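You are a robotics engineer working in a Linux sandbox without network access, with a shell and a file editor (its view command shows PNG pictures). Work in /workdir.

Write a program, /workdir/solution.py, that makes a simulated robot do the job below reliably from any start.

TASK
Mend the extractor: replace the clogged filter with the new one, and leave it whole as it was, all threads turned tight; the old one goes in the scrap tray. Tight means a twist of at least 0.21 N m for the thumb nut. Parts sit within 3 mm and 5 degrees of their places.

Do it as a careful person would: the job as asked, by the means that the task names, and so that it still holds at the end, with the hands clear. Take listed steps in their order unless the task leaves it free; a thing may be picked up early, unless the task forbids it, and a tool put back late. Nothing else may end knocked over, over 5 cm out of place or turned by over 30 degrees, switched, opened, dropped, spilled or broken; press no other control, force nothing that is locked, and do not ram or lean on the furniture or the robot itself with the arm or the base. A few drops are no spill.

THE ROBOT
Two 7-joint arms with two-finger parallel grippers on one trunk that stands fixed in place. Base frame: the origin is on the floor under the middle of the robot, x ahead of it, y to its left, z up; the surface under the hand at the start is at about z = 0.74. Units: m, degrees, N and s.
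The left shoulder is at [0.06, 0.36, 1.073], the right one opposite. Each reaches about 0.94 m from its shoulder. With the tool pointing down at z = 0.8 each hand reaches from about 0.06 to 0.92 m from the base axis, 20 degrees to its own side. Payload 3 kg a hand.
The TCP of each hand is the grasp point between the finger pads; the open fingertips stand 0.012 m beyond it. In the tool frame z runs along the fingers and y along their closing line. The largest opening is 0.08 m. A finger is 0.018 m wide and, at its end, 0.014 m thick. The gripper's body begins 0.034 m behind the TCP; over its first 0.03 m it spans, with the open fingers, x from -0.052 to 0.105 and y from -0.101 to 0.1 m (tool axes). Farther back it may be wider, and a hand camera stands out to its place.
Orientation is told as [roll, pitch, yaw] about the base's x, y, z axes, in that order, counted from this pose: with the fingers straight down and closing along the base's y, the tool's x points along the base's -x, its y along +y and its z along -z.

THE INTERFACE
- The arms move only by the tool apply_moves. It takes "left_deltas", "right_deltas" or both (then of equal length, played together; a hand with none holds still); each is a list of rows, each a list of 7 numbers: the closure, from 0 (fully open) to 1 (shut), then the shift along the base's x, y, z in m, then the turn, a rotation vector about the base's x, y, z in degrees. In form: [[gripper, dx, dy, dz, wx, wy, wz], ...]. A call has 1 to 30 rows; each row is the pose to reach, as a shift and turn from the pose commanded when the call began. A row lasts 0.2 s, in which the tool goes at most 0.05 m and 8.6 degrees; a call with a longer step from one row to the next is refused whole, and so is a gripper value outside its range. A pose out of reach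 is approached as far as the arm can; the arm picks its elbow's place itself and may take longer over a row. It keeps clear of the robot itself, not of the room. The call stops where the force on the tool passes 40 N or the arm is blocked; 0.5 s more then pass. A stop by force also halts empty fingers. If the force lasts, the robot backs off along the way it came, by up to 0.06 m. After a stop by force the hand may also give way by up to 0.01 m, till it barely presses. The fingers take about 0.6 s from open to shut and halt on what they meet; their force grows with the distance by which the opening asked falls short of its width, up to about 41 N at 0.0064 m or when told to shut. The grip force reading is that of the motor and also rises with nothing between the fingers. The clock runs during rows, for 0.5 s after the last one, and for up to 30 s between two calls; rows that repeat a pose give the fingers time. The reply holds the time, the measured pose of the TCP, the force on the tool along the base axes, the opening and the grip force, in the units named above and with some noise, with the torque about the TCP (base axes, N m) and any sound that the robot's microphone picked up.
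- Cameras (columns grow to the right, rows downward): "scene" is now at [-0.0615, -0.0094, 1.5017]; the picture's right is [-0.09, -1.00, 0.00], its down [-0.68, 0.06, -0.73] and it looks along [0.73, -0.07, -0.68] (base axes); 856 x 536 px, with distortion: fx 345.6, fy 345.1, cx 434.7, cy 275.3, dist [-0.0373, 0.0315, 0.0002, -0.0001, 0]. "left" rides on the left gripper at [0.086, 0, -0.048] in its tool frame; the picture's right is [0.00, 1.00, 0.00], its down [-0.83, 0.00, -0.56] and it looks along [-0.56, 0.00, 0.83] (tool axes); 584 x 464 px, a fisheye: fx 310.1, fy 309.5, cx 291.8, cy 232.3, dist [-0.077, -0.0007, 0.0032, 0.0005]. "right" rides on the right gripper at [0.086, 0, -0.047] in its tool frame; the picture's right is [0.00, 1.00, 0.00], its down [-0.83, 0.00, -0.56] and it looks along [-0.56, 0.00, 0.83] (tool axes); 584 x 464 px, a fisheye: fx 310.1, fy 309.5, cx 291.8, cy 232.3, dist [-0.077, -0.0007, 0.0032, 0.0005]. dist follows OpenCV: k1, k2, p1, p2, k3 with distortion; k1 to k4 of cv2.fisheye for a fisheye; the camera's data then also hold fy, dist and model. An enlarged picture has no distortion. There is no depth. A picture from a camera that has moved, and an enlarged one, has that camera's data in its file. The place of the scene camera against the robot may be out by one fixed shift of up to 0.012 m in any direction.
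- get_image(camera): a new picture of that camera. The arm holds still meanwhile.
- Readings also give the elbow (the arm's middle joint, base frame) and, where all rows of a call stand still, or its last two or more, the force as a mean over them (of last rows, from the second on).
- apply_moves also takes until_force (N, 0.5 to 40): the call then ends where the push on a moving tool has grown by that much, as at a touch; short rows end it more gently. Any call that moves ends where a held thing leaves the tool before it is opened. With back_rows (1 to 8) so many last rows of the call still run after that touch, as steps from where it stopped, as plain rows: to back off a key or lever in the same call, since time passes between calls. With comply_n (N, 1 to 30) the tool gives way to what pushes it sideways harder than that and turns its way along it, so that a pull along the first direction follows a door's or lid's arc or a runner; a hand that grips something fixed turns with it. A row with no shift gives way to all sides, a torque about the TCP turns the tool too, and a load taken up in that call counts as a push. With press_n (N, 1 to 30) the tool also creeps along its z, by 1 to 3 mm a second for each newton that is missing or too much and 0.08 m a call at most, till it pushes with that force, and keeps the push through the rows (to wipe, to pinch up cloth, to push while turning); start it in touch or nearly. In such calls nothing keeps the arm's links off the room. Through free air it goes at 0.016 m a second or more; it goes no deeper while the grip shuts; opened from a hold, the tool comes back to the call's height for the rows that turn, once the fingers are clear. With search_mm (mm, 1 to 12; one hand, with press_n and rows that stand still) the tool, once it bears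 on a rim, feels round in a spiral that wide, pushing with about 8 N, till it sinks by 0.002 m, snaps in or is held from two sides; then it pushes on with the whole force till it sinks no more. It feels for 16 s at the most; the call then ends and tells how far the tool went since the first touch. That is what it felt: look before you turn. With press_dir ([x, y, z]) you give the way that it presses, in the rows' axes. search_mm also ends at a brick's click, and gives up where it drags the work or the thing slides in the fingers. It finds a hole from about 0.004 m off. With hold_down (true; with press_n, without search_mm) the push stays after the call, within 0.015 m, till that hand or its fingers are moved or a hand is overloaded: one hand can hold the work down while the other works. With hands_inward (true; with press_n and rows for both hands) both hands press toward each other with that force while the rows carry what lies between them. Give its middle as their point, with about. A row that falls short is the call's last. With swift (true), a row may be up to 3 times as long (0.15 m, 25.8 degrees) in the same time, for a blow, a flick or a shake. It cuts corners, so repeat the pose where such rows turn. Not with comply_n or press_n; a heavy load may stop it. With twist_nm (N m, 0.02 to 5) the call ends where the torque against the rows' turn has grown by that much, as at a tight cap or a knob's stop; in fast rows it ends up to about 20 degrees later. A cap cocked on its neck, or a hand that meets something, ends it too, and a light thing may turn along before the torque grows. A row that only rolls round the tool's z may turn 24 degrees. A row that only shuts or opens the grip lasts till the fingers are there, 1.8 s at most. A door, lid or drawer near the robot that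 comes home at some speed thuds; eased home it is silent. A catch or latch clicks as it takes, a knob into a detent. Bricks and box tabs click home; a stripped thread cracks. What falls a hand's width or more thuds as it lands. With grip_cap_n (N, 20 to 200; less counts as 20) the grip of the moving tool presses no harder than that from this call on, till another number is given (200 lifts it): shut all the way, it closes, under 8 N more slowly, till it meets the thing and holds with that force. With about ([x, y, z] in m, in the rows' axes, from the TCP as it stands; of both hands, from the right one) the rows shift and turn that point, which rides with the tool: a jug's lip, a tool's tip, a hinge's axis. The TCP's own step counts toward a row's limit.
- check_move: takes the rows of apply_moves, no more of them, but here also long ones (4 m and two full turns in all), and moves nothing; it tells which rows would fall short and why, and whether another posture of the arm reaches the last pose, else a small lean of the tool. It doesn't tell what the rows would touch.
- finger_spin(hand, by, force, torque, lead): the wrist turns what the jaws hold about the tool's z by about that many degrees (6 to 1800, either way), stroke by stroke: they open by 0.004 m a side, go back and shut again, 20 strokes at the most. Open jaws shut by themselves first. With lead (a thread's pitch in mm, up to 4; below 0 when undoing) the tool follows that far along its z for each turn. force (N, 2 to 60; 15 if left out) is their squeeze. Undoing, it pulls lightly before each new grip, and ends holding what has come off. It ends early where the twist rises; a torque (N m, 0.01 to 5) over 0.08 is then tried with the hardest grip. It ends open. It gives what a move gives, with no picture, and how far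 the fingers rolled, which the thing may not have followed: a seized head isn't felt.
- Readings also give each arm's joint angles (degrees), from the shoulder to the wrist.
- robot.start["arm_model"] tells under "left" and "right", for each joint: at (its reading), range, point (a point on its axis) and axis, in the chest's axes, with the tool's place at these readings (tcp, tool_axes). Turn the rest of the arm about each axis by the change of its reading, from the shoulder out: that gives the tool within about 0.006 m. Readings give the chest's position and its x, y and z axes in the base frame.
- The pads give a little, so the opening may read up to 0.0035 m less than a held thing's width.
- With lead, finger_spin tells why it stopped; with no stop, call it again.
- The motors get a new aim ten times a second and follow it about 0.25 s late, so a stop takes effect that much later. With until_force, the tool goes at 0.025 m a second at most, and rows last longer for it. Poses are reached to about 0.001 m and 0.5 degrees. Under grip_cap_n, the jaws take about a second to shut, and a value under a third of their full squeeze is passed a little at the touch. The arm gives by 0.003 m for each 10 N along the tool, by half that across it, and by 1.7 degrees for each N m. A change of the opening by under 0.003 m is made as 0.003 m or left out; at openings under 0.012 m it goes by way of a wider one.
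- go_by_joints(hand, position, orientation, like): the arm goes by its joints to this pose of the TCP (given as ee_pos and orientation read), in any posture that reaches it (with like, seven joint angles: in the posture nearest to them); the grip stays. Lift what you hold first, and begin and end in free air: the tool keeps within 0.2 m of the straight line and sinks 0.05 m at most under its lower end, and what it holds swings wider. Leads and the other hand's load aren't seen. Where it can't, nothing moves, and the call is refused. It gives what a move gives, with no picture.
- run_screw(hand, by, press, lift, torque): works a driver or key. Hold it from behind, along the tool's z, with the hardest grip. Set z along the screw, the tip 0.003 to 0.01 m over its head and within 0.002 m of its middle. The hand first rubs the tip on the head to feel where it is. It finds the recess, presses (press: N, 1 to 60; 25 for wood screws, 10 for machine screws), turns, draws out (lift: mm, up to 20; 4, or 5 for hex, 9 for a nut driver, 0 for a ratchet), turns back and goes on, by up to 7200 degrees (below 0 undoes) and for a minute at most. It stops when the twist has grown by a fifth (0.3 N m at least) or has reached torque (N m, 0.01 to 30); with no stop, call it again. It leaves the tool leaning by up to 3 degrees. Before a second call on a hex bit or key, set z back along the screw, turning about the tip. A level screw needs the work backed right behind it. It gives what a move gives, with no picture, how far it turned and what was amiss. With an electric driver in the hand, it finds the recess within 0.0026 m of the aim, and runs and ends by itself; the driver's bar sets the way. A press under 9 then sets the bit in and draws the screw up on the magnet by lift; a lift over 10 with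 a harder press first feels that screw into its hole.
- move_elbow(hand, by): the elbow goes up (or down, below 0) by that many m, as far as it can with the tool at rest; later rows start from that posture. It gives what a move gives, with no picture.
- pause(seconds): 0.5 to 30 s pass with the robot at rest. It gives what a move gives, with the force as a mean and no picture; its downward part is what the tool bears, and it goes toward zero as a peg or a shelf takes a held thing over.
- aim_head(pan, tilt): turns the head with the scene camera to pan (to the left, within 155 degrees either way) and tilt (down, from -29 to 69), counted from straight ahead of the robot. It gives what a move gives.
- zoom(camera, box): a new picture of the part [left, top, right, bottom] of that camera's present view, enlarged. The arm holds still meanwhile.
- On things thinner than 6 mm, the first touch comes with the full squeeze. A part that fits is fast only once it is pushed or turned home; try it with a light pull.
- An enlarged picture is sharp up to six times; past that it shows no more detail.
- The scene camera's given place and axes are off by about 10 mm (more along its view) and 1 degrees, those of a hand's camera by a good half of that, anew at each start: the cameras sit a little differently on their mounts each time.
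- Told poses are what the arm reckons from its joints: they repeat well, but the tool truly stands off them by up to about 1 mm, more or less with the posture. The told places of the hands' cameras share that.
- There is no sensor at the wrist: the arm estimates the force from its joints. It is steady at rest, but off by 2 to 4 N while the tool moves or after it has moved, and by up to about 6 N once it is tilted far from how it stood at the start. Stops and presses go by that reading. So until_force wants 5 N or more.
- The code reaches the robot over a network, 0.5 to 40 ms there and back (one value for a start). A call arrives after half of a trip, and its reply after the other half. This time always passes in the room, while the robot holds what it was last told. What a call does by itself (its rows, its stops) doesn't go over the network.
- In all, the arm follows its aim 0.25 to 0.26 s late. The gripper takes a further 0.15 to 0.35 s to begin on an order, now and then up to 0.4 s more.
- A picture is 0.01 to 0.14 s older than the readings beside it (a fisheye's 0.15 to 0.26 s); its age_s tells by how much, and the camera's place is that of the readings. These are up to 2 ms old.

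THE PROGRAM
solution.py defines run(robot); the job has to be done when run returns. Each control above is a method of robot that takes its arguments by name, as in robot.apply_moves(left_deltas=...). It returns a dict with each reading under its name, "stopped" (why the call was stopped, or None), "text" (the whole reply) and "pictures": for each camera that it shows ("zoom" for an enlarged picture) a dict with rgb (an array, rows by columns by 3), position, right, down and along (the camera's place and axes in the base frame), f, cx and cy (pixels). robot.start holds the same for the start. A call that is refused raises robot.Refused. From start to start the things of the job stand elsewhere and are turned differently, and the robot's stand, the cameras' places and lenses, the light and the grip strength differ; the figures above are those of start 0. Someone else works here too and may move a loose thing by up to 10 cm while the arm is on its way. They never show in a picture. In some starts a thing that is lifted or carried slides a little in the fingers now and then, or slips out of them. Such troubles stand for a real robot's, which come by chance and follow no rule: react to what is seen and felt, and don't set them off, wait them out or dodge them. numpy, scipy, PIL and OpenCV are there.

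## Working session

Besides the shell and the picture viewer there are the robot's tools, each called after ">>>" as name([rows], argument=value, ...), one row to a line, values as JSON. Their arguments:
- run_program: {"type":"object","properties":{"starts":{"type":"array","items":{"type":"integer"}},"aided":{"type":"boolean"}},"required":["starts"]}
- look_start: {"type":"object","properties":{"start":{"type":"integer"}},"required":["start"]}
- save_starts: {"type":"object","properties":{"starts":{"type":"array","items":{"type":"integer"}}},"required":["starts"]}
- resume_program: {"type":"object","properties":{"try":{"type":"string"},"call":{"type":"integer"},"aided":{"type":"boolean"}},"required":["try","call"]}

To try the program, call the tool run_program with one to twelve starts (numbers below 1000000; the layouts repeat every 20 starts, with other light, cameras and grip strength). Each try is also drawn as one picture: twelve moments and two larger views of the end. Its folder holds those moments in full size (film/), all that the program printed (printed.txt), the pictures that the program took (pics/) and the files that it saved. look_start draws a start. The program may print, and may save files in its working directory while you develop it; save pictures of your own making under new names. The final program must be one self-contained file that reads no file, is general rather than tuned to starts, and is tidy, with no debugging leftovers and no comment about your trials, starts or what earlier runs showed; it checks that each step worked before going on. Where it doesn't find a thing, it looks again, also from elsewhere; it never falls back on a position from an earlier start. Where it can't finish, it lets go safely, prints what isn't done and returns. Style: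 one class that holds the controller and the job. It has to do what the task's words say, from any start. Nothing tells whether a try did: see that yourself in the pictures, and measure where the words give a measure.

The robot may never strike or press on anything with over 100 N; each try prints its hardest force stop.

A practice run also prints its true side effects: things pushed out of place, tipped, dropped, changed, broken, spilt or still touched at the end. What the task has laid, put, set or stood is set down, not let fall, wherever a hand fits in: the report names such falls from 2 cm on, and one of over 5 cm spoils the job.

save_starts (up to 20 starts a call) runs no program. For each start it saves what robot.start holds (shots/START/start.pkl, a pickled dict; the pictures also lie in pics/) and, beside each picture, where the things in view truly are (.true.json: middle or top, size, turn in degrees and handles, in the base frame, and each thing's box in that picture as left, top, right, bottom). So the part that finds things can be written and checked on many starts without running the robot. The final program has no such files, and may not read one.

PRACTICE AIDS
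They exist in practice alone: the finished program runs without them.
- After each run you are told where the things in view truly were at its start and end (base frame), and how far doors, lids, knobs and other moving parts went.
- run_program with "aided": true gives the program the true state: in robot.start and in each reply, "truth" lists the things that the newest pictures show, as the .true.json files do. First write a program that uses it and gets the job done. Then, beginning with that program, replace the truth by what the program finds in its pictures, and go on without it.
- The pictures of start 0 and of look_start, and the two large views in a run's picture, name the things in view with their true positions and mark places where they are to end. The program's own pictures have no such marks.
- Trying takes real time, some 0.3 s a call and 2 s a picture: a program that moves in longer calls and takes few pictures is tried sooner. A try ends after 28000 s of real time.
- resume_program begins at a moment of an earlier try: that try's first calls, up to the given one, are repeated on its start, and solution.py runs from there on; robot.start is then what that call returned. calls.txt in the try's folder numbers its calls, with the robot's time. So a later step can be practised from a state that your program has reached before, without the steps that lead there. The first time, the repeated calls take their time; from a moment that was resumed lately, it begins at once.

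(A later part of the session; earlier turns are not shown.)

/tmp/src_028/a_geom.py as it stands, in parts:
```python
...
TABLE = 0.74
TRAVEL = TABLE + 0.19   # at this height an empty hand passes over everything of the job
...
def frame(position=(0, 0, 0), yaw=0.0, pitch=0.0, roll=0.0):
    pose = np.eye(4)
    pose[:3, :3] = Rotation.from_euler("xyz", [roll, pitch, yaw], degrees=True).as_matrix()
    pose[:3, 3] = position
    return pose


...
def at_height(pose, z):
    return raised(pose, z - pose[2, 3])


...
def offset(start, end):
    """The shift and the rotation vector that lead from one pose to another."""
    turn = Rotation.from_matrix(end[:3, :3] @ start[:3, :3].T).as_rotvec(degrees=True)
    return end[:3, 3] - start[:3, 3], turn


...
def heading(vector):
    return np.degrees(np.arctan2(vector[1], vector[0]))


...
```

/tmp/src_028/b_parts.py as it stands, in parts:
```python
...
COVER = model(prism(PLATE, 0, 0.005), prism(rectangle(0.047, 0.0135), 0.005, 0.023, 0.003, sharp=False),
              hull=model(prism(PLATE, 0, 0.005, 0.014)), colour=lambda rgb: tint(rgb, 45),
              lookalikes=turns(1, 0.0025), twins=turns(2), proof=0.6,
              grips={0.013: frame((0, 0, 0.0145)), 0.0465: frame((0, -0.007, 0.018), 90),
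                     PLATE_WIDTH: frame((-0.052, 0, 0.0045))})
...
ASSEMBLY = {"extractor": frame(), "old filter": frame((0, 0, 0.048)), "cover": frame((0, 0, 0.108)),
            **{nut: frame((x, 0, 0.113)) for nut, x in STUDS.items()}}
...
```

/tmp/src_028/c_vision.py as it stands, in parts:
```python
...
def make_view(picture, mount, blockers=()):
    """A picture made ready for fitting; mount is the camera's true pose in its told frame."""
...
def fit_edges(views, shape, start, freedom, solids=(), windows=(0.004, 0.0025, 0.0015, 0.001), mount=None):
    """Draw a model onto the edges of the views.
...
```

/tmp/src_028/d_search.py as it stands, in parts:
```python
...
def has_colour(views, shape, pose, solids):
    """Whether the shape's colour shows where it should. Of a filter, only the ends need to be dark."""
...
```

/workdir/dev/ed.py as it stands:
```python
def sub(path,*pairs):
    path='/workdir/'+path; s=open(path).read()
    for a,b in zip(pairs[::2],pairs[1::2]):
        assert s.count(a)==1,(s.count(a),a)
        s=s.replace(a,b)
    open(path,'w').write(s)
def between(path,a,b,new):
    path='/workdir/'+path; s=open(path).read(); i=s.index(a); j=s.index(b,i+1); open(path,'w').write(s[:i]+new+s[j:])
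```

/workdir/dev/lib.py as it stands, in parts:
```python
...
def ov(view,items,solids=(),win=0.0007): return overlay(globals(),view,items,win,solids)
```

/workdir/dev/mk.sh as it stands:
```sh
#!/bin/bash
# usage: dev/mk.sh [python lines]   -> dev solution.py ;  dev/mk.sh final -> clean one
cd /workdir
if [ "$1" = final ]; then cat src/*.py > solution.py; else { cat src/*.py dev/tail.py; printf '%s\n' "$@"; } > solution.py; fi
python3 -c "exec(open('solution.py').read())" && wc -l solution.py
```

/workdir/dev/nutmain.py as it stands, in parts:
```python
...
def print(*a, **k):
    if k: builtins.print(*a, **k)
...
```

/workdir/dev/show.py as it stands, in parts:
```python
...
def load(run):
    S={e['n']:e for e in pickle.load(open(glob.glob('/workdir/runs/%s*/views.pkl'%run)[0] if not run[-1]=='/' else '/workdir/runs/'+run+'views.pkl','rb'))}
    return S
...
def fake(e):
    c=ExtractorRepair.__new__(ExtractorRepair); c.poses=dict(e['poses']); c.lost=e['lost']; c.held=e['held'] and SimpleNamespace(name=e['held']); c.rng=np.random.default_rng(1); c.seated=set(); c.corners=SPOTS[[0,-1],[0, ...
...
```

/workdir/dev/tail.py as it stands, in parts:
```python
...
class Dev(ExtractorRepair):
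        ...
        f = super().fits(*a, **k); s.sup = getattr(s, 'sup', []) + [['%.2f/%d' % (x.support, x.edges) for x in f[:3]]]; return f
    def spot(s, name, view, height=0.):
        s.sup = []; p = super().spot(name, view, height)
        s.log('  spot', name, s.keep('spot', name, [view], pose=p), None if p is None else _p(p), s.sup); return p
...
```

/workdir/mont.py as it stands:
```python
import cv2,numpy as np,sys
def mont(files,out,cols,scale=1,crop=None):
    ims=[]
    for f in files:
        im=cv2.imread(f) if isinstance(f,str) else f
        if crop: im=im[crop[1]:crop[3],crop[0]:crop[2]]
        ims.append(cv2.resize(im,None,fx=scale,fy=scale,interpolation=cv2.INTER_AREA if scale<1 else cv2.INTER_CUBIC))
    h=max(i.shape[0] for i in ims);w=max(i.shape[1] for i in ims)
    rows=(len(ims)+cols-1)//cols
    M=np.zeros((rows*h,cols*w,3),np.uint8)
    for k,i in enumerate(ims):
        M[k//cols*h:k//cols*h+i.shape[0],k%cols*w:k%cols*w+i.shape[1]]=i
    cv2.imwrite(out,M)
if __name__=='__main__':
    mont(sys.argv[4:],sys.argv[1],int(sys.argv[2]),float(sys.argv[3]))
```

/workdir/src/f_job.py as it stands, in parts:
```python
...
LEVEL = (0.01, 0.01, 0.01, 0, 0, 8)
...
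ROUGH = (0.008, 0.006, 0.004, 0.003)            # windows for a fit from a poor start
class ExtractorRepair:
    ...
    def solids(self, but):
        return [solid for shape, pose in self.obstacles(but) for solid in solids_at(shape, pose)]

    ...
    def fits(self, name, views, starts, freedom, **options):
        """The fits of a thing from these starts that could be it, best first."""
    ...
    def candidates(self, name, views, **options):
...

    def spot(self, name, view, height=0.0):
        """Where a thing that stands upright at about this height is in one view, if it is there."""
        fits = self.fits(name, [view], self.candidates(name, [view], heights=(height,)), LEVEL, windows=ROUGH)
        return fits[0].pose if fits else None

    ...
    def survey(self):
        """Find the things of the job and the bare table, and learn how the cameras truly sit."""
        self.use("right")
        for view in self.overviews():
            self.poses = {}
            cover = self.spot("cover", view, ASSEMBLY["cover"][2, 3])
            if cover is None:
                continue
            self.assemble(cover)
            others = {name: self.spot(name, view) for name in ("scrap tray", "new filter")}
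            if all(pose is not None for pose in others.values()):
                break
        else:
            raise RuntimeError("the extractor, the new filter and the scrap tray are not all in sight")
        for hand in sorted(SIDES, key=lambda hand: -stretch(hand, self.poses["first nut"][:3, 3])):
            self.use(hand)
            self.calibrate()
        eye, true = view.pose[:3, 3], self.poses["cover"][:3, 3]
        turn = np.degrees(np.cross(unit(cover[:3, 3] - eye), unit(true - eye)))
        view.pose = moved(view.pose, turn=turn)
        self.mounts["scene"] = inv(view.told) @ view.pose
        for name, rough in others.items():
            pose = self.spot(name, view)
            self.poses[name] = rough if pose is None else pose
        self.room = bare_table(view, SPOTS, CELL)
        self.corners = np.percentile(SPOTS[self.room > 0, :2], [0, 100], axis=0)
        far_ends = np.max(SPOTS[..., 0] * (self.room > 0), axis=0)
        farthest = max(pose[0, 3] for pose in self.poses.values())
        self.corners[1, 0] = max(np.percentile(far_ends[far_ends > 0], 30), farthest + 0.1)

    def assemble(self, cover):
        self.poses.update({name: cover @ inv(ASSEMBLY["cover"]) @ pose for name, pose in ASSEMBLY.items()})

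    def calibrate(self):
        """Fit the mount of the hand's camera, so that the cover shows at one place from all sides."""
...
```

```bash
cd /workdir; grep "plan\|SETB\|recog.*nut" runs/029*/trace.txt | sed 's/ d\[.*//' | cut -c1-150 | head -12
```

```text
 320  717.3 r   recog second nut #28 [430.1 213.9 754.0 y29.7 t89.9]
 326  717.3 r   plan pitch 90 q 1 from [436.2 205.8 761.9 y119.7 t15.1] to [455.0 -165.0 761.5 y120.0 t0.0] table 0.7s
 370  770.9 r   recog second nut #32 [452.6 -156.2 754.1 y30.0 t90.2]
 377  777.8 r   recog second nut #33 [452.8 -156.1 753.9 y30.0 t90.2]
 380  777.8 r   plan pitch 60 q 0 from [458.7 -167.2 759.1 y123.1 t30.6] to [455.0 -160.0 758.6 y150.0 t52.0] table 0.3s
 417  826.3 r   recog second nut #37 [458.5 -161.5 740.0 y75.9 t0.0]
 424  833.1 r   recog second nut #38 [458.7 -161.5 740.0 y75.2 t0.0]
 443  840.9 r   plan pitch 0 q 0 from [458.7 -161.5 755.0 y120.2 t0.0] to [441.9 62.2 874.0 y132.3 t0.0] direct 0.1s
 480  884.3 r   recog second nut #44 [441.9 62.3 859.4 y86.9 t0.0]
```

```bash
cd /workdir; dev/mk.sh final; rm -rf /tmp/src_030; cp -r src /tmp/src_030; awk 'length>120' solution.py | wc -l; python3 - <<'EOF'
import ast,collections,re
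s=open('/workdir/solution.py').read(); t=ast.parse(s)
names=collections.Counter(re.findall(r'[A-Za-z_]\w*',s))
defs=[n.name for n in ast.walk(t) if isinstance(n,(ast.FunctionDef,ast.ClassDef))]+[x.id for n in ast.walk(t) if isinstance(n,ast.Assign) for g in n.targets for x in ast.walk(g) if isinstance(x,ast.Name)]+[a.asname or a.name for n in ast.walk(t) if isinstance(n,(ast.Import,ast.ImportFrom)) for a in n.names]
print('unused',[d for d in set(defs) if names[d]<2])
for f in ast.walk(t):
    if isinstance(f,ast.FunctionDef):
        st={x.id for x in ast.walk(f) if isinstance(x,ast.Name) and isinstance(x.ctx,ast.Store)}|{a.arg for a in f.args.args}; ld={x.id for x in ast.walk(f) if isinstance(x,ast.Name) and isinstance(x.ctx,ast.Load)}
        if st-ld-{'_','self'}: print(f.name,st-ld-{'_'})
print([n.name for n in ast.walk(t) if isinstance(n,ast.ClassDef)], re.findall(r'open\(|truth|pickle|debug|trial run',s))
EOF
```

```text
1366 solution.py
0
unused ['__init__']
['ExtractorRepair'] []
```

>>> run_program(starts=[800,802,804,806,807,809,811,812,813,814,816,817])

```text
start 800: the program ran to its end; ended at 1361 s after 1015 calls; force stops 0; side effects: none; picture: runs/030_start800/film.png
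truly, at the start (base frame, m): fume extractor middle [0.768, 0.025, 0.802], turned -118.0 degrees; new filter middle [0.684, 0.224, 0.775], turned 39.0 degrees; filter cover middle [0.768, 0.025, 0.86], turned -118.0 degrees; thumb nut middle [0.794, 0.073, 0.861], turned -118.0 degrees; thumb nut middle [0.742, -0.024, 0.861], turned -118.0 degrees; clogged filter middle [0.768, 0.025, 0.818], turned -118.0 degrees; scrap tray inside top [0.672, -0.216, 0.744], turned -77.0 degrees; spares tray middle [0.708, 0.232, 0.744], turned -82.0 degrees; scrap tray middle [0.672, -0.216, 0.755], turned -77.0 degrees
truly, at the end (base frame, m): fume extractor middle [0.774, 0.025, 0.802], turned -122.0 degrees; new filter middle [0.774, 0.025, 0.818], turned 35.0 degrees; filter cover middle [0.774, 0.025, 0.86], turned -122.0 degrees; thumb nut middle [0.803, 0.072, 0.861], turned -66.0 degrees; thumb nut middle [0.745, -0.021, 0.861], turned -73.0 degrees; clogged filter middle [0.672, -0.217, 0.774], turned -119.0 degrees; scrap tray inside top [0.672, -0.216, 0.744], turned -77.0 degrees
The second nut is tight at 0.46 N m.
The first nut is tight at 0.38 N m.
The filter is replaced.

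start 802: the program ran to its end; ended at 1247 s after 901 calls; force stops 0; side effects: none; picture: runs/030_start802/film.png
truly, at the start (base frame, m): fume extractor middle [0.748, 0.062, 0.802], turned -110.0 degrees; new filter middle [0.666, 0.276, 0.775], turned -97.0 degrees; filter cover middle [0.748, 0.062, 0.86], turned -110.0 degrees; thumb nut middle [0.767, 0.113, 0.861], turned -110.0 degrees; thumb nut middle [0.729, 0.01, 0.861], turned -110.0 degrees; clogged filter middle [0.748, 0.062, 0.818], turned -110.0 degrees; scrap tray inside top [0.611, -0.166, 0.744], turned -97.0 degrees; scrap tray middle [0.611, -0.166, 0.755], turned -97.0 degrees; spares tray middle [0.622, 0.282, 0.744], turned -97.0 degrees
truly, at the end (base frame, m): fume extractor middle [0.747, 0.061, 0.802], turned -111.0 degrees; new filter middle [0.748, 0.061, 0.818], turned -103.0 degrees; filter cover middle [0.746, 0.061, 0.86], turned -111.0 degrees; thumb nut middle [0.767, 0.112, 0.861], turned -60.0 degrees; thumb nut middle [0.727, 0.01, 0.861], turned -60.0 degrees; clogged filter middle [0.61, -0.167, 0.774], turned -113.0 degrees; scrap tray inside top [0.611, -0.166, 0.744], turned -97.0 degrees
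The second nut is tight at 0.41 N m.
The first nut is tight at 0.44 N m.
The filter is replaced.

start 804: the program ran to its end; ended at 1286 s after 1000 calls; force stops 0; side effects: none; picture: runs/030_start804/film.png
truly, at the start (base frame, m): fume extractor middle [0.607, -0.007, 0.802], turned -39.0 degrees; new filter middle [0.674, 0.2, 0.775], turned 41.0 degrees; filter cover middle [0.607, -0.007, 0.86], turned -39.0 degrees; thumb nut middle [0.564, 0.027, 0.861], turned -39.0 degrees; thumb nut middle [0.65, -0.042, 0.861], turned -39.0 degrees; clogged filter middle [0.607, -0.007, 0.818], turned -39.0 degrees; scrap tray inside top [0.738, -0.221, 0.744], turned -91.0 degrees; scrap tray middle [0.738, -0.221, 0.755], turned -91.0 degrees; spares tray middle [0.689, 0.216, 0.744], turned -72.0 degrees
truly, at the end (base frame, m): fume extractor middle [0.609, -0.009, 0.802], turned -40.0 degrees; new filter middle [0.61, -0.01, 0.818], turned 38.0 degrees; filter cover middle [0.609, -0.008, 0.86], turned -40.0 degrees; thumb nut middle [0.567, 0.026, 0.861], turned 97.0 degrees; thumb nut middle [0.651, -0.045, 0.861], turned 101.0 degrees; clogged filter middle [0.738, -0.221, 0.774], turned -47.0 degrees; scrap tray inside top [0.738, -0.221, 0.744], turned -91.0 degrees
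Trying again: the new filter has moved.
The second nut is tight at 0.39 N m.
The first nut is tight at 0.43 N m.
The filter is replaced.

start 806: the program ran to its end; ended at 1245 s after 946 calls; force stops 0; side effects: none; picture: runs/030_start806/film.png
truly, at the start (base frame, m): fume extractor middle [0.672, -0.105, 0.802], turned -157.0 degrees; new filter middle [0.739, 0.102, 0.775], turned -139.0 degrees; filter cover middle [0.672, -0.105, 0.86], turned -157.0 degrees; thumb nut middle [0.723, -0.083, 0.861], turned -157.0 degrees; thumb nut middle [0.622, -0.127, 0.861], turned -157.0 degrees; clogged filter middle [0.672, -0.105, 0.818], turned -157.0 degrees; scrap tray inside top [0.777, -0.351, 0.744], turned -116.0 degrees; scrap tray middle [0.777, -0.351, 0.755], turned -116.0 degrees; spares tray middle [0.77, 0.128, 0.744], turned -82.0 degrees
truly, at the end (base frame, m): fume extractor middle [0.672, -0.103, 0.802], turned -163.0 degrees; new filter middle [0.673, -0.103, 0.818], turned -140.0 degrees; filter cover middle [0.671, -0.103, 0.86], turned -163.0 degrees; thumb nut middle [0.725, -0.087, 0.861], turned -112.0 degrees; thumb nut middle [0.62, -0.119, 0.861], turned -113.0 degrees; clogged filter middle [0.778, -0.351, 0.774], turned -164.0 degrees; scrap tray inside top [0.777, -0.351, 0.744], turned -116.0 degrees
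The second nut is tight at 0.42 N m.
The first nut is tight at 0.48 N m.
The filter is replaced.

start 807: the program ran to its end; ended at 1267 s after 935 calls; force stops 0; side effects: none; picture: runs/030_start807/film.png
truly, at the start (base frame, m): fume extractor middle [0.562, 0.086, 0.802], turned -111.0 degrees; new filter middle [0.554, 0.249, 0.775], turned -34.0 degrees; filter cover middle [0.562, 0.086, 0.86], turned -111.0 degrees; thumb nut middle [0.582, 0.138, 0.861], turned -111.0 degrees; thumb nut middle [0.543, 0.035, 0.861], turned -111.0 degrees; clogged filter middle [0.562, 0.086, 0.818], turned -111.0 degrees; scrap tray inside top [0.648, -0.195, 0.744], turned -96.0 degrees; scrap tray middle [0.648, -0.195, 0.755], turned -96.0 degrees; spares tray middle [0.59, 0.285, 0.744], turned -90.0 degrees
truly, at the end (base frame, m): fume extractor middle [0.561, 0.085, 0.802], turned -114.0 degrees; new filter middle [0.56, 0.084, 0.818], turned -39.0 degrees; filter cover middle [0.561, 0.085, 0.86], turned -114.0 degrees; thumb nut middle [0.583, 0.135, 0.861], turned -67.0 degrees; thumb nut middle [0.539, 0.035, 0.861], turned -65.0 degrees; clogged filter middle [0.648, -0.195, 0.774], turned -111.0 degrees; scrap tray inside top [0.648, -0.195, 0.744], turned -96.0 degrees
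The second nut is tight at 0.46 N m.
The first nut is tight at 0.55 N m.
The filter is replaced.

start 809: the program ran to its end; ended at 1316 s after 1026 calls; force stops 0; side effects: none; picture: runs/030_start809/film.png
truly, at the start (base frame, m): fume extractor middle [0.588, -0.118, 0.802], turned -93.0 degrees; new filter middle [0.659, 0.173, 0.775], turned -60.0 degrees; filter cover middle [0.588, -0.118, 0.86], turned -93.0 degrees; thumb nut middle [0.591, -0.063, 0.861], turned -93.0 degrees; thumb nut middle [0.586, -0.173, 0.861], turned -93.0 degrees; clogged filter middle [0.588, -0.118, 0.818], turned -93.0 degrees; scrap tray inside top [0.701, -0.315, 0.744], turned -69.0 degrees; spares tray middle [0.681, 0.13, 0.744], turned -66.0 degrees; scrap tray middle [0.701, -0.315, 0.755], turned -69.0 degrees
truly, at the end (base frame, m): fume extractor middle [0.586, -0.116, 0.802], turned -95.0 degrees; new filter middle [0.586, -0.116, 0.818], turned -64.0 degrees; filter cover middle [0.587, -0.115, 0.86], turned -95.0 degrees; thumb nut middle [0.591, -0.061, 0.861], turned -45.0 degrees; thumb nut middle [0.581, -0.17, 0.861], turned -41.0 degrees; clogged filter middle [0.701, -0.315, 0.774], turned -100.0 degrees; scrap tray inside top [0.701, -0.315, 0.744], turned -69.0 degrees
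The second nut is tight at 0.48 N m.
The first nut is tight at 0.47 N m.
The filter is replaced.

start 811: the program ran to its end; ended at 1329 s after 1002 calls; force stops 0; side effects: none; picture: runs/030_start811/film.png
truly, at the start (base frame, m): fume extractor middle [0.785, 0.125, 0.802], turned -88.0 degrees; new filter middle [0.643, 0.334, 0.775], turned 13.0 degrees; filter cover middle [0.785, 0.125, 0.86], turned -88.0 degrees; thumb nut middle [0.783, 0.18, 0.861], turned -88.0 degrees; thumb nut middle [0.786, 0.071, 0.861], turned -88.0 degrees; clogged filter middle [0.785, 0.125, 0.818], turned -88.0 degrees; scrap tray inside top [0.731, -0.131, 0.744], turned -97.0 degrees; spares tray middle [0.652, 0.356, 0.744], turned -84.0 degrees; scrap tray middle [0.731, -0.131, 0.755], turned -97.0 degrees
truly, at the end (base frame, m): fume extractor middle [0.784, 0.123, 0.802], turned -88.0 degrees; new filter middle [0.784, 0.123, 0.818], turned 18.0 degrees; filter cover middle [0.784, 0.122, 0.86], turned -88.0 degrees; thumb nut middle [0.782, 0.178, 0.861], turned -61.0 degrees; thumb nut middle [0.786, 0.068, 0.861], turned -23.0 degrees; clogged filter middle [0.731, -0.131, 0.774], turned -96.0 degrees; scrap tray inside top [0.731, -0.131, 0.744], turned -97.0 degrees
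The second nut is tight at 0.40 N m.
The first nut is tight at 0.47 N m.
The filter is replaced.

start 812: the program ran to its end; ended at 1277 s after 985 calls; force stops 0; side effects: none; picture: runs/030_start812/film.png
truly, at the start (base frame, m): fume extractor middle [0.496, 0.027, 0.802], turned -36.0 degrees; new filter middle [0.602, 0.27, 0.775], turned 96.0 degrees; filter cover middle [0.496, 0.027, 0.86], turned -36.0 degrees; thumb nut middle [0.452, 0.059, 0.861], turned -36.0 degrees; thumb nut middle [0.541, -0.005, 0.861], turned -36.0 degrees; clogged filter middle [0.496, 0.027, 0.818], turned -36.0 degrees; scrap tray inside top [0.626, -0.237, 0.744], turned -111.0 degrees; spares tray middle [0.646, 0.259, 0.744], turned -77.0 degrees; scrap tray middle [0.626, -0.237, 0.755], turned -111.0 degrees; yellow t-shirt middle [0.749, 0.517, 0.772], its own corners (two of the hem, then the upper outer ends) [[0.745, 0.596, 0.741], [0.753, 0.524, 0.741], [0.651, 0.468, 0.741], [0.826, 0.572, 0.741]], the middle of its top edge [0.727, 0.433, 0.745], 20% lying open
truly, at the end (base frame, m): fume extractor middle [0.501, 0.029, 0.802], turned -40.0 degrees; new filter middle [0.501, 0.029, 0.818], turned 90.0 degrees; filter cover middle [0.501, 0.028, 0.86], turned -40.0 degrees; thumb nut middle [0.459, 0.064, 0.861], turned 17.0 degrees; thumb nut middle [0.543, -0.007, 0.861], turned 8.0 degrees; clogged filter middle [0.627, -0.237, 0.774], turned -37.0 degrees; scrap tray inside top [0.626, -0.237, 0.744], turned -111.0 degrees
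Trying again: the second nut slipped out of the fingers.
The second nut is tight at 0.44 N m.
The first nut is tight at 0.50 N m.
The filter is replaced.

start 813: the program ran to its end; ended at 1287 s after 983 calls; force stops 0; side effects: none; picture: runs/030_start813/film.png
truly, at the start (base frame, m): fume extractor middle [0.451, 0.011, 0.802], turned -28.0 degrees; new filter middle [0.515, 0.312, 0.775], turned -91.0 degrees; filter cover middle [0.451, 0.011, 0.86], turned -28.0 degrees; thumb nut middle [0.403, 0.037, 0.861], turned -28.0 degrees; thumb nut middle [0.5, -0.014, 0.861], turned -28.0 degrees; clogged filter middle [0.451, 0.011, 0.818], turned -28.0 degrees; scrap tray inside top [0.596, -0.181, 0.744], turned -117.0 degrees; spares tray middle [0.55, 0.27, 0.744], turned -119.0 degrees; scrap tray middle [0.596, -0.181, 0.755], turned -117.0 degrees; fume extractor leaflet middle [0.854, 0.112, 0.873], turned -85.0 degrees; yellow t-shirt middle [0.699, 0.567, 0.772], its own corners (two of the hem, then the upper outer ends) [[0.694, 0.646, 0.741], [0.703, 0.574, 0.741], [0.601, 0.518, 0.741], [0.776, 0.622, 0.741]], the middle of its top edge [0.677, 0.483, 0.745], 20% lying open
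truly, at the end (base frame, m): fume extractor middle [0.452, 0.013, 0.802], turned -25.0 degrees; new filter middle [0.451, 0.014, 0.818], turned -90.0 degrees; filter cover middle [0.452, 0.013, 0.86], turned -25.0 degrees; thumb nut middle [0.402, 0.037, 0.861], turned 26.0 degrees; thumb nut middle [0.501, -0.01, 0.861], turned 68.0 degrees; clogged filter middle [0.596, -0.181, 0.774], turned -36.0 degrees; scrap tray inside top [0.597, -0.181, 0.744], turned -117.0 degrees
The second nut is tight at 0.45 N m.
The first nut is tight at 0.44 N m.
The filter is replaced.

start 814: the program ran to its end; ended at 1369 s after 1060 calls; force stops 0; side effects: none; picture: runs/030_start814/film.png
truly, at the start (base frame, m): fume extractor middle [0.699, 0.099, 0.802], turned -77.0 degrees; new filter middle [0.63, 0.307, 0.775], turned 159.0 degrees; filter cover middle [0.699, 0.099, 0.86], turned -77.0 degrees; thumb nut middle [0.686, 0.153, 0.861], turned -77.0 degrees; thumb nut middle [0.711, 0.045, 0.861], turned -77.0 degrees; clogged filter middle [0.699, 0.099, 0.818], turned -77.0 degrees; scrap tray inside top [0.652, -0.179, 0.744], turned -87.0 degrees; scrap tray middle [0.652, -0.179, 0.755], turned -87.0 degrees; spares tray middle [0.648, 0.309, 0.744], turned -92.0 degrees
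truly, at the end (base frame, m): fume extractor middle [0.697, 0.095, 0.802], turned -73.0 degrees; new filter middle [0.698, 0.095, 0.818], turned 163.0 degrees; filter cover middle [0.697, 0.094, 0.86], turned -74.0 degrees; thumb nut middle [0.681, 0.148, 0.861], turned -17.0 degrees; thumb nut middle [0.713, 0.042, 0.861], turned -22.0 degrees; clogged filter middle [0.653, -0.18, 0.774], turned -68.0 degrees; scrap tray inside top [0.652, -0.179, 0.744], turned -87.0 degrees
Trying again: the cover slipped out of the fingers.
The second nut is tight at 0.40 N m.
The first nut is tight at 0.46 N m.
The filter is replaced.

start 816: the program ran to its end; ended at 1308 s after 958 calls; force stops 0; side effects: none; picture: runs/030_start816/film.png
truly, at the start (base frame, m): fume extractor middle [0.675, 0.029, 0.802], turned -57.0 degrees; new filter middle [0.616, 0.343, 0.775], turned -91.0 degrees; filter cover middle [0.675, 0.029, 0.86], turned -57.0 degrees; thumb nut middle [0.645, 0.075, 0.861], turned -57.0 degrees; thumb nut middle [0.705, -0.017, 0.861], turned -57.0 degrees; clogged filter middle [0.675, 0.029, 0.818], turned -57.0 degrees; scrap tray inside top [0.635, -0.19, 0.744], turned -86.0 degrees; spares tray middle [0.652, 0.309, 0.744], turned -102.0 degrees; scrap tray middle [0.635, -0.19, 0.755], turned -86.0 degrees
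truly, at the end (base frame, m): fume extractor middle [0.675, 0.028, 0.802], turned -56.0 degrees; new filter middle [0.675, 0.028, 0.818], turned -99.0 degrees; filter cover middle [0.675, 0.029, 0.86], turned -56.0 degrees; thumb nut middle [0.644, 0.074, 0.861], turned -4.0 degrees; thumb nut middle [0.706, -0.017, 0.861], turned -29.0 degrees; clogged filter middle [0.634, -0.19, 0.774], turned -58.0 degrees; scrap tray inside top [0.635, -0.19, 0.744], turned -86.0 degrees
The second nut is tight at 0.40 N m.
The first nut is tight at 0.40 N m.
The filter is replaced.

start 817: the program ran to its end; ended at 102 s after 80 calls; force stops 0; side effects: none; picture: runs/030_start817/film.png
truly, at the start (base frame, m): fume extractor middle [0.51, 0.078, 0.802], turned -36.0 degrees; new filter middle [0.602, 0.291, 0.775], turned -65.0 degrees; filter cover middle [0.51, 0.078, 0.86], turned -36.0 degrees; thumb nut middle [0.465, 0.11, 0.861], turned -36.0 degrees; thumb nut middle [0.554, 0.045, 0.861], turned -36.0 degrees; clogged filter middle [0.51, 0.078, 0.818], turned -36.0 degrees; scrap tray inside top [0.576, -0.17, 0.744], turned -78.0 degrees; spares tray middle [0.603, 0.34, 0.744], turned -88.0 degrees; scrap tray middle [0.576, -0.17, 0.755], turned -78.0 degrees; yellow t-shirt middle [0.699, 0.567, 0.772], its own corners (two of the hem, then the upper outer ends) [[0.694, 0.646, 0.741], [0.703, 0.574, 0.741], [0.601, 0.518, 0.741], [0.776, 0.622, 0.741]], the middle of its top edge [0.677, 0.483, 0.745], 20% lying open
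truly, at the end (base frame, m): fume extractor middle [0.51, 0.078, 0.802], turned -36.0 degrees; new filter middle [0.602, 0.291, 0.775], turned -65.0 degrees; filter cover middle [0.51, 0.078, 0.86], turned -36.0 degrees; thumb nut middle [0.465, 0.11, 0.861], turned -36.0 degrees; thumb nut middle [0.554, 0.045, 0.861], turned -36.0 degrees; clogged filter middle [0.51, 0.078, 0.818], turned -36.0 degrees; scrap tray inside top [0.576, -0.17, 0.744], turned -78.0 degrees
Setback: the views of the cover do not agree.
Setback: the views of the cover do not agree.
Setback: the views of the cover do not agree.
Not done: the old filter is not in its place; the new filter is not in its place; the cover is not in its place; the first nut is not in its place; the second nut is not in its place; the first nut is not tightened; the second nut is not tightened.
```

```bash
cd /workdir; cat dev/lib.py | head -40; ls runs/030_start817/pics | grep png | tr '\n' ' '; grep -h "calib" runs/02*/trace.txt | awk '{print $5}' | sort -n | head -12 | tr '\n' ' '
```

```text
import sys,pickle,glob,time; sys.path[:0]=['/workdir','/workdir/dev']
import os
for _k,_v in dict(EDGE=2,COUNT=3000,POWER=2,FLOOR=1e-9,KEEP=40,ALIKE=8).items(): globals()[_k]=eval(os.environ.get(_k,str(_v)))
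for _f in sorted(glob.glob('/workdir/src/*.py')): exec(compile(open(_f).read(),_f,'exec'))
from mont import mont; from vis import overlay
np.set_printoptions(precision=3,suppress=True,linewidth=200)
def ov(view,items,solids=(),win=0.0007): return overlay(globals(),view,items,win,solids)

000_left.png 000_right.png 000_scene.png 008_zoom.png 013_zoom.png 016_zoom.png 020_zoom.png 023_zoom.png 027_zoom.png 030_zoom.png 039_zoom.png 043_zoom.png 046_zoom.png 050_zoom.png 053_zoom.png 057_zoom.png 060_zoom.png 069_zoom.png 073_zoom.png 076_zoom.png 080_zoom.png 083_zoom.png 087_zoom.png 090_zoom.png 0.82 0.82 0.84 0.84 0.84 0.84 0.84 0.84 0.84 0.84 0.84 0.84 
```

```bash
cd /workdir; cat > dev/t13.py <<'EOF'
# replay a calibration from the saved pictures
import sys,json; sys.path.insert(0,'dev')
from show import *
run=sys.argv[1]; F=sorted(glob.glob('runs/%s/pics/*_zoom.png'%run),key=lambda f:int(os.path.basename(f).split('_')[0]))
def pic(f):
    d=json.load(open(f[:-4]+'.json')); d['rgb']=cv2.imread(f)[...,::-1].copy(); return d
c=fake(dict(poses={},lost=set(),held=None)); c.hand='left'; c.mounts={'left':np.eye(4)}; V=[]
v=make_view(pic(F[0]),np.eye(4)); c.assemble(c.spot('cover',v,0.108)); print('scene',c.poses['cover'][:3,3])
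it=iter(F[1:])
def look_from(*a): V.append(make_view(pic(next(it)),c.mounts['left'])); return V[-1]
c.look_from=look_from
import lib; _f=lib.fit_edges
def fe(*a,**k):
    f=_f(*a,**k)
    if len(a)>6: m=offset(np.eye(4),f.mount); print(len(a[0]),'%.2f/%d'%(f.support,f.edges),f.pose[:3,3],round(heading(f.pose[:3,0])),m[0]*1000,m[1])
    else: print('  fit %.2f/%d %.2f'%(f.support,f.edges,f.all_round),f.pose[:3,3],round(heading(f.pose[:3,0]))) if f.support>0.4 else 0
    global last; last=f; return f
lib.fit_edges=fe
try: c.calibrate()
except RuntimeError as e: print(e)
mont([cv2.resize(ov(v,[(COVER,last.pose)]),(584,584)) for v in V],'pics/m1.png',6,0.4)
EOF
python3 dev/t13.py 030_start817
```

```text
scene [0.484 0.072 0.845]
  fit 0.79/159 0.53 [0.497 0.072 0.854] 143
  fit 0.80/159 0.56 [0.497 0.072 0.855] -37
  fit 0.48/99 0.43 [0.719 0.041 0.846] -178
1 0.92/127 [0.497 0.072 0.848] -37 [-0.012 -2.32   4.773] [ 0.187 -0.022 -0.014]
1 0.88/149 [0.497 0.072 0.848] -37 [-0.019 -2.562  5.304] [0.21  0.019 0.015]
2 0.60/318 [0.494 0.081 0.848] -37 [ 8.005 -1.073  6.194] [0.42  0.374 0.042]
2 0.65/313 [0.494 0.082 0.848] -37 [ 8.809 -0.597  5.973] [0.473 0.342 0.004]
3 0.48/417 [0.494 0.075 0.848] -36 [4.436 1.649 4.396] [ 1.241 -0.093 -0.29 ]
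3 0.62/425 [0.493 0.071 0.848] -37 [ 1.376 -1.181  1.76 ] [ 1.523 -0.248 -0.36 ]
4 0.61/581 [0.494 0.071 0.848] -36 [ 2.284 -0.091  2.526] [ 1.585 -0.22  -0.38 ]
4 0.61/583 [0.494 0.071 0.848] -36 [1.846 0.117 1.868] [ 1.713 -0.128 -0.349]
5 0.49/716 [0.492 0.07  0.848] -37 [ 0.206 -1.016  0.832] [ 1.895  0.19  -0.107]
5 0.51/747 [0.491 0.071 0.848] -37 [-0.629 -0.629  0.105] [2.053 0.492 0.096]
the views of the cover do not agree
```

View /workdir/pics/m1.png

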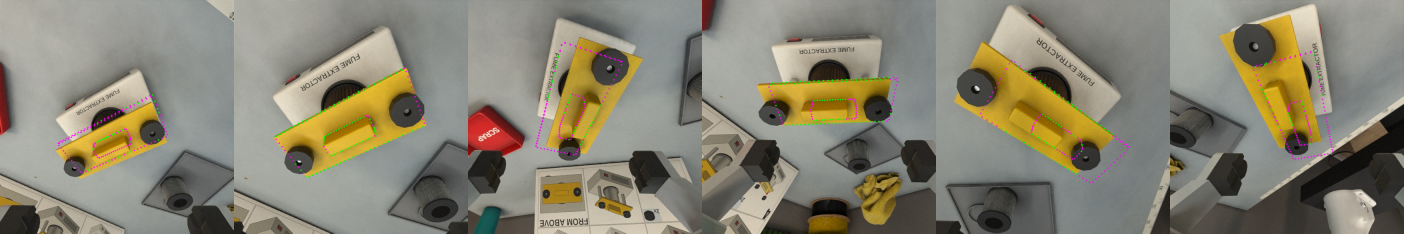

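```bash
cd /workdir; python3 - <<'EOF'
import sys; sys.path.insert(0,'dev')
from ed import *
between('src/f_job.py','''    def calibrate(self):''','''    # ---- planning a grasp''',
'''    def calibrate(self):
        """Fit the mount of the hand's camera, so that the cover shows at one place from all sides."""
        height, place = ASSEMBLY["cover"][2, 3], self.poses["cover"][:3, 3]
        self.poses, self.mounts[self.hand] = {}, np.eye(4)
        views, covers = [], []
        for yaw, lift in ((20, 0.06), (65, 0), (-5, 0), (-45, 0.06), (-85, 0)):
            view = self.look_from(place, 0.095 if views else 0.12, yaw, TRAVEL + lift)
            cover = self.spot("cover", view, height)
            if cover is not None and norm(cover[:3, 3] - place) < 0.08:
                views, covers, place = [*views, view], [*covers, cover], cover[:3, 3]
        if len(views) < 3:
            raise RuntimeError("the hand does not see the cover")
        cover, mount = reconcile(views, covers, TABLE + height)
        for windows in ((0.005, 0.004, 0.003), (0.003, 0.002, 0.0015, 0.001, 0.001)):
            self.assemble(cover)
            fit = fit_edges(views, COVER, at_height(cover, TABLE + height), (0.02, 0.02, 0.0002, 0.001, 0.001, 5),
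                            self.solids("cover"), windows, mount)
            cover, mount = fit.pose, fit.mount
        if fit.support < 0.7:
            raise RuntimeError("the views of the cover do not agree")
        self.mounts[self.hand] = mount
        self.assemble(cover)

''')
s=open('src/c_vision.py').read().rstrip('\n')+'''


def reconcile(views, poses, z):
    """From the poses at which the views show a thing at height z: its true pose, and the camera's mount."""
    slopes = np.vstack([np.c_[np.eye(3, 2), -view.told[:3, :3]] for view in views])
    x, y, *shift = np.linalg.lstsq(slopes, np.ravel([pose[:3, 3] - [0, 0, z] for pose in poses]), rcond=None)[0]
    return frame((x, y, z), heading(poses[0][:3, 0])), frame(shift)
'''
open('src/c_vision.py','w').write(s+'\n')
EOF
cat src/*.py | grep -n -B3 "^def edge_distances" | cut -c1-60
cat > dev/t13.py <<'EOF'
# replay the calibrations from the saved pictures of runs with 6 pictures a hand
import sys,json,re; sys.path.insert(0,'dev')
from show import *
import lib; _f=lib.fit_edges; _r=lib.reconcile
def fe(*a,**k):
    global last; last=_f(*a,**k); return last
def rec(v,p,z):
    global info; r=_r(v,p,z); info=(len(v),r[0],max(norm(q[:3,3]+w.told[:3,:3]@r[1][:3,3]-r[0][:3,3]) for w,q in zip(v,p))); return r
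lib.fit_edges=fe; lib.reconcile=rec
def pic(f):
    d=json.load(open(f[:-4]+'.json')); d['rgb']=cv2.imread(f)[...,::-1].copy(); return d
for run in [r for p in sys.argv[1:] for r in sorted(glob.glob('runs/%s*'%p))]:
    F=sorted(glob.glob(run+'/pics/*_zoom.png'),key=lambda f:int(os.path.basename(f).split('_')[0]))
    c=fake(dict(poses={},lost=set(),held=None)); c.hand='left'; c.mounts={'left':np.eye(4)}; out=[]; P=[]
    c.assemble(c.spot('cover',make_view(pic(F[0]),np.eye(4)),0.108))
    for k in (1,7)[:1 if '817' in run else 2]:
        it=iter([F[k]]+F[k+2:k+6]); c.look_from=lambda *a: make_view(pic(next(it)),np.eye(4))
        try: c.calibrate(); P.append(c.poses['cover'][:2,3]*1000); out.append('%d %.2f r%.0f d%.1f'%(info[0],last.support,1000*info[2],1000*norm(info[1][:3,3]-last.pose[:3,3])))
        except RuntimeError as e: out.append('FAIL %s %.2f r%.0f'%(e,last.support,1000*info[2])); c.assemble(info[1])
    print(run[-3:],' | '.join(out),'%.1f'%norm(P[0]-P[1]) if len(P)==2 else P,flush=True)
EOF
export OMP_NUM_THREADS=1; (python3 dev/t13.py 030 024 > /tmp/a.txt 2>&1 & python3 dev/t13.py 022 025 028 > /tmp/b.txt 2>&1; wait); cat /tmp/a.txt /tmp/b.txt | paste - - | cut -c1-130
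```

```text
389-    x, y, *shift = np.linalg.lstsq(slopes, np.ravel([pos
390-    return frame((x, y, z), heading(poses[0][:3, 0])), f
391-
392:def edge_distances(view):
800 5 0.87 r1 d0.3 | 5 0.88 r0 d0.1 0.3	802 5 0.82 r1 d0.1 | 5 0.88 r1 d0.1 2.2
804 5 0.88 r1 d0.1 | 5 0.90 r1 d0.2 0.9	806 5 0.90 r1 d0.2 | 5 0.90 r1 d0.1 1.0
807 5 0.82 r1 d0.5 | 5 0.89 r1 d0.1 0.6	809 5 0.90 r1 d0.3 | 5 0.92 r0 d0.3 0.4
811 5 0.80 r1 d1.0 | 5 0.90 r1 d0.2 0.8	812 5 0.86 r1 d0.1 | 5 0.88 r0 d0.3 0.6
813 5 0.83 r1 d0.2 | 5 0.85 r1 d0.1 1.2	814 5 0.83 r1 d0.1 | 5 0.89 r0 d0.1 1.3
816 5 0.90 r1 d0.2 | 5 0.86 r1 d0.0 0.4	817 5 0.88 r1 d0.0 [array([510.029,  77.803])]
500 5 0.85 r1 d0.2 | 5 0.88 r0 d0.2 0.6	501 5 0.85 r0 d0.2 | 5 0.87 r1 d0.1 1.3
503 5 0.89 r1 d0.1 | 5 0.90 r1 d0.0 1.2	505 5 0.85 r1 d0.3 | 5 0.84 r1 d0.1 0.8
508 5 0.90 r0 d0.1 | 5 0.82 r1 d0.4 0.3	509 5 0.89 r1 d0.3 | 5 0.90 r1 d0.2 0.6
510 5 0.91 r1 d0.3 | 5 0.89 r0 d0.0 0.4	513 5 0.91 r1 d0.1 | 5 0.85 r1 d0.1 1.5
515 5 0.85 r0 d0.1 | 5 0.90 r1 d0.1 0.2	517 5 0.85 r1 d0.1 | 5 0.91 r1 d0.5 0.7
518 5 0.89 r1 d0.3 | 5 0.88 r1 d0.1 0.8	519 5 0.86 r6 d0.9 | 5 0.89 r1 d0.1 1.2
302 5 0.89 r1 d0.5 | 5 0.88 r1 d0.1 1.1	304 5 0.89 r1 d0.2 | 5 0.89 r0 d0.3 1.1
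306 5 0.93 r1 d0.1 | 5 0.88 r0 d0.1 0.0	307 5 0.84 r1 d0.4 | 5 0.86 r1 d0.0 1.1
311 5 0.86 r1 d0.4 | 5 0.89 r1 d0.2 1.5	312 5 0.86 r1 d0.3 | 5 0.86 r1 d0.1 0.3
314 5 0.86 r1 d0.3 | 4 0.83 r11 d0.6 1.0	315 5 0.86 r1 d0.3 | 5 0.85 r1 d0.1 0.4
316 5 0.87 r1 d0.1 | 5 0.90 r1 d0.3 1.3	317 5 0.88 r1 d0.1 | 5 0.92 r0 d0.1 0.5
318 5 0.90 r1 d0.3 | 5 0.89 r1 d0.2 0.6	319 5 0.88 r1 d0.2 | 5 0.89 r1 d0.1 0.9
600 5 0.88 r1 d0.3 | 5 0.86 r1 d0.1 0.9	601 5 0.85 r1 d0.2 | 5 0.88 r1 d0.0 0.3
602 4 0.90 r1 d0.3 | 5 0.85 r1 d0.2 2.0	604 5 0.88 r1 d0.3 | 5 0.88 r1 d0.3 1.5
606 5 0.91 r1 d0.2 | 5 0.90 r0 d0.0 0.6	608 5 0.89 r0 d0.0 | 3 0.85 r0 d0.4 1.0
610 5 0.89 r1 d0.2 | 5 0.82 r1 d0.3 1.8	611 5 0.86 r1 d0.2 | 5 0.89 r1 d0.1 1.1
612 5 0.87 r1 d0.1 | 5 0.89 r1 d0.2 1.4	614 5 0.83 r1 d0.2 | 5 0.89 r1 d0.3 0.8
615 5 0.89 r1 d0.3 | 5 0.88 r1 d0.1 1.3	616 5 0.88 r1 d0.2 | 5 0.85 r1 d0.0 1.1
702 5 0.86 r1 d0.2 | 5 0.86 r1 d0.1 0.9	705 5 0.87 r1 d0.1 | 4 0.86 r1 d0.6 0.9
707 5 0.85 r1 d0.5 | 5 0.89 r0 d0.1 0.3	709 5 0.92 r1 d0.1 | 5 0.91 r1 d0.1 0.4
712 5 0.90 r0 d0.1 | 5 0.87 r1 d0.1 0.7	713 5 0.83 r1 d0.2 | 5 0.91 r1 d0.3 0.4
716 5 0.91 r1 d0.1 | 5 0.87 r1 d0.1 1.6	718 5 0.86 r1 d0.1 | 5 0.91 r1 d0.0 0.8
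```

```bash
cd /workdir; cat > /tmp/q.py <<'EOF'
import sys,json,re; sys.path.insert(0,'dev')
from show import *
def pic(f):
    d=json.load(open(f[:-4]+'.json')); d['rgb']=cv2.imread(f)[...,::-1].copy(); return d
ims=[]
for run,true in (('025_start608',(0.652,0.023)),('025_start602',(0.748,0.062)),('028_start705',(0.666,0.002)),('022_start314',(0.699,0.099))):
    F=sorted(glob.glob('runs/'+run+'/pics/*_zoom.png'),key=lambda f:int(os.path.basename(f).split('_')[0]))
    c=fake(dict(poses={},lost=set(),held=None))
    for i in range(1,13):
        v=make_view(pic(F[i]),np.eye(4)); C=c.candidates('cover',[v],heights=(0.108,)); fits=c.fits('cover',[v],C,LEVEL,windows=ROUGH)
        if not fits or norm(fits[0].pose[:2,3]-true)>0.02:
            raw=[fit_edges([v],COVER,s,LEVEL,windows=ROUGH) for s in C if norm(s[:2,3]-true)<0.03]
            print(run[-3:],i,['%.2f/%d %.2f z%.0f %s'%(f.support,f.edges,f.all_round,f.pose[2,3]*1000,has_colour([v],COVER,f.pose,[])) for f in raw],len(fits))
            ims.append(cv2.resize(ov(v,[(COVER,f.pose) for f in raw[:1]]),(584,584)))
mont(ims[:6],'pics/m1.png',6,0.4)
EOF
python3 /tmp/q.py
```

```text
608 9 ['0.52/159 0.17 z847 True', '0.52/159 0.13 z847 True'] 0
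608 10 ['0.42/159 0.34 z850 True', '0.42/159 0.34 z850 True'] 0
602 3 ['0.45/148 0.23 z854 True', '0.45/148 0.20 z854 True'] 0
705 9 ['0.47/159 0.13 z842 True', '0.48/159 0.16 z839 True'] 0
705 12 ['0.39/171 0.37 z841 True', '0.45/171 0.41 z850 True'] 3
314 9 ['0.39/159 0.07 z850 True', '0.37/159 0.07 z850 True'] 0
```

View /workdir/pics/m1.png

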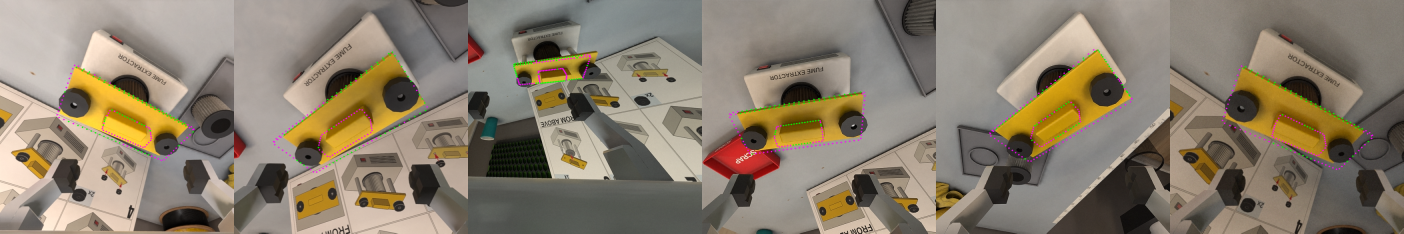

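```bash
cd /workdir; diff -rq src /tmp/src_030; python3 - <<'EOF'
import sys; sys.path.insert(0,'dev')
from ed import *
sub('src/f_job.py',
'''    def spot(self, name, view, height=0.0):
        """Where a thing that stands upright at about this height is in one view, if it is there."""
        fits = self.fits(name, [view], self.candidates(name, [view], heights=(height,)), LEVEL, windows=ROUGH)
''','''    def spot(self, name, view, heights=(0,)):
        """Where a thing that stands upright at about these heights is in one view, if it is there."""
        fits = self.fits(name, [view], self.candidates(name, [view], heights=heights), LEVEL, windows=ROUGH)
''',
'''self.spot("cover", view, ASSEMBLY["cover"][2, 3])''','''self.spot("cover", view, [ASSEMBLY["cover"][2, 3]])''',
'''        views, covers = [], []
''','''        views, sightings = [], []
''',
'''            view = self.look_from(place, 0.095 if views else 0.12, yaw, TRAVEL + lift)
            cover = self.spot("cover", view, height)
            if cover is not None and norm(cover[:3, 3] - place) < 0.08:
                views, covers, place = [*views, view], [*covers, cover], cover[:3, 3]
        if len(views) < 3:
            raise RuntimeError("the hand does not see the cover")
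        cover, mount = reconcile(views, covers, TABLE + height)
''','''            views.append(self.look_from(place, 0.095 if sightings else 0.12, yaw, TRAVEL + lift))
            cover = self.spot("cover", views[-1], height + np.linspace(-0.01, 0.01, 5))
            if cover is not None and norm(cover[:3, 3] - place) < (0.04 if sightings else 0.08):
                sightings.append((views[-1], cover))
                place = cover[:3, 3]
        if len(sightings) < 2:
            raise RuntimeError("the hand does not see the cover")
        cover, mount = reconcile(*zip(*sightings), TABLE + height)
''',
'''        if fit.support < 0.7:
            raise RuntimeError("the views''','''        if fit.support < 0.68:
            raise RuntimeError("the views''')
sub('dev/tail.py','''def spot(s, name, view, height=0.):''','''def spot(s, name, view, height=(0,)):''')
open('src/c_vision.py','a').write('\n')
sub('dev/t13.py','np.eye(4)),0.108))','np.eye(4)),[0.108]))')
EOF
cat src/*.py | grep -B3 "^def edge_distances" | cut -c1-40
export OMP_NUM_THREADS=1; (python3 dev/t13.py 030 024 023 > /tmp/a.txt 2>&1 & python3 dev/t13.py 022 025 028 > /tmp/b.txt 2>&1; wait); cat /tmp/a.txt /tmp/b.txt | wc -l; cat /tmp/a.txt /tmp/b.txt | grep -v " 5 0\.[89]. r[012] .* 5 0\.[89]. r[012] " | cut -c1-130
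```

```text
Files src/c_vision.py and /tmp/src_030/c_vision.py differ
Files src/f_job.py and /tmp/src_030/f_job.py differ
    return frame((x, y, z), heading(pose


def edge_distances(view):
68
817 5 0.88 r1 d0.3 [array([510.03 ,  77.808])]
```

```bash
cd /workdir && dev/mk.sh final; awk 'length>120' solution.py | head; wc -l solution.py; python -c "import ast;ast.parse(open('solution.py').read())"; ls runs | tail -3
```

```text
1376 solution.py
1376 solution.py
030_start814
030_start816
030_start817
```

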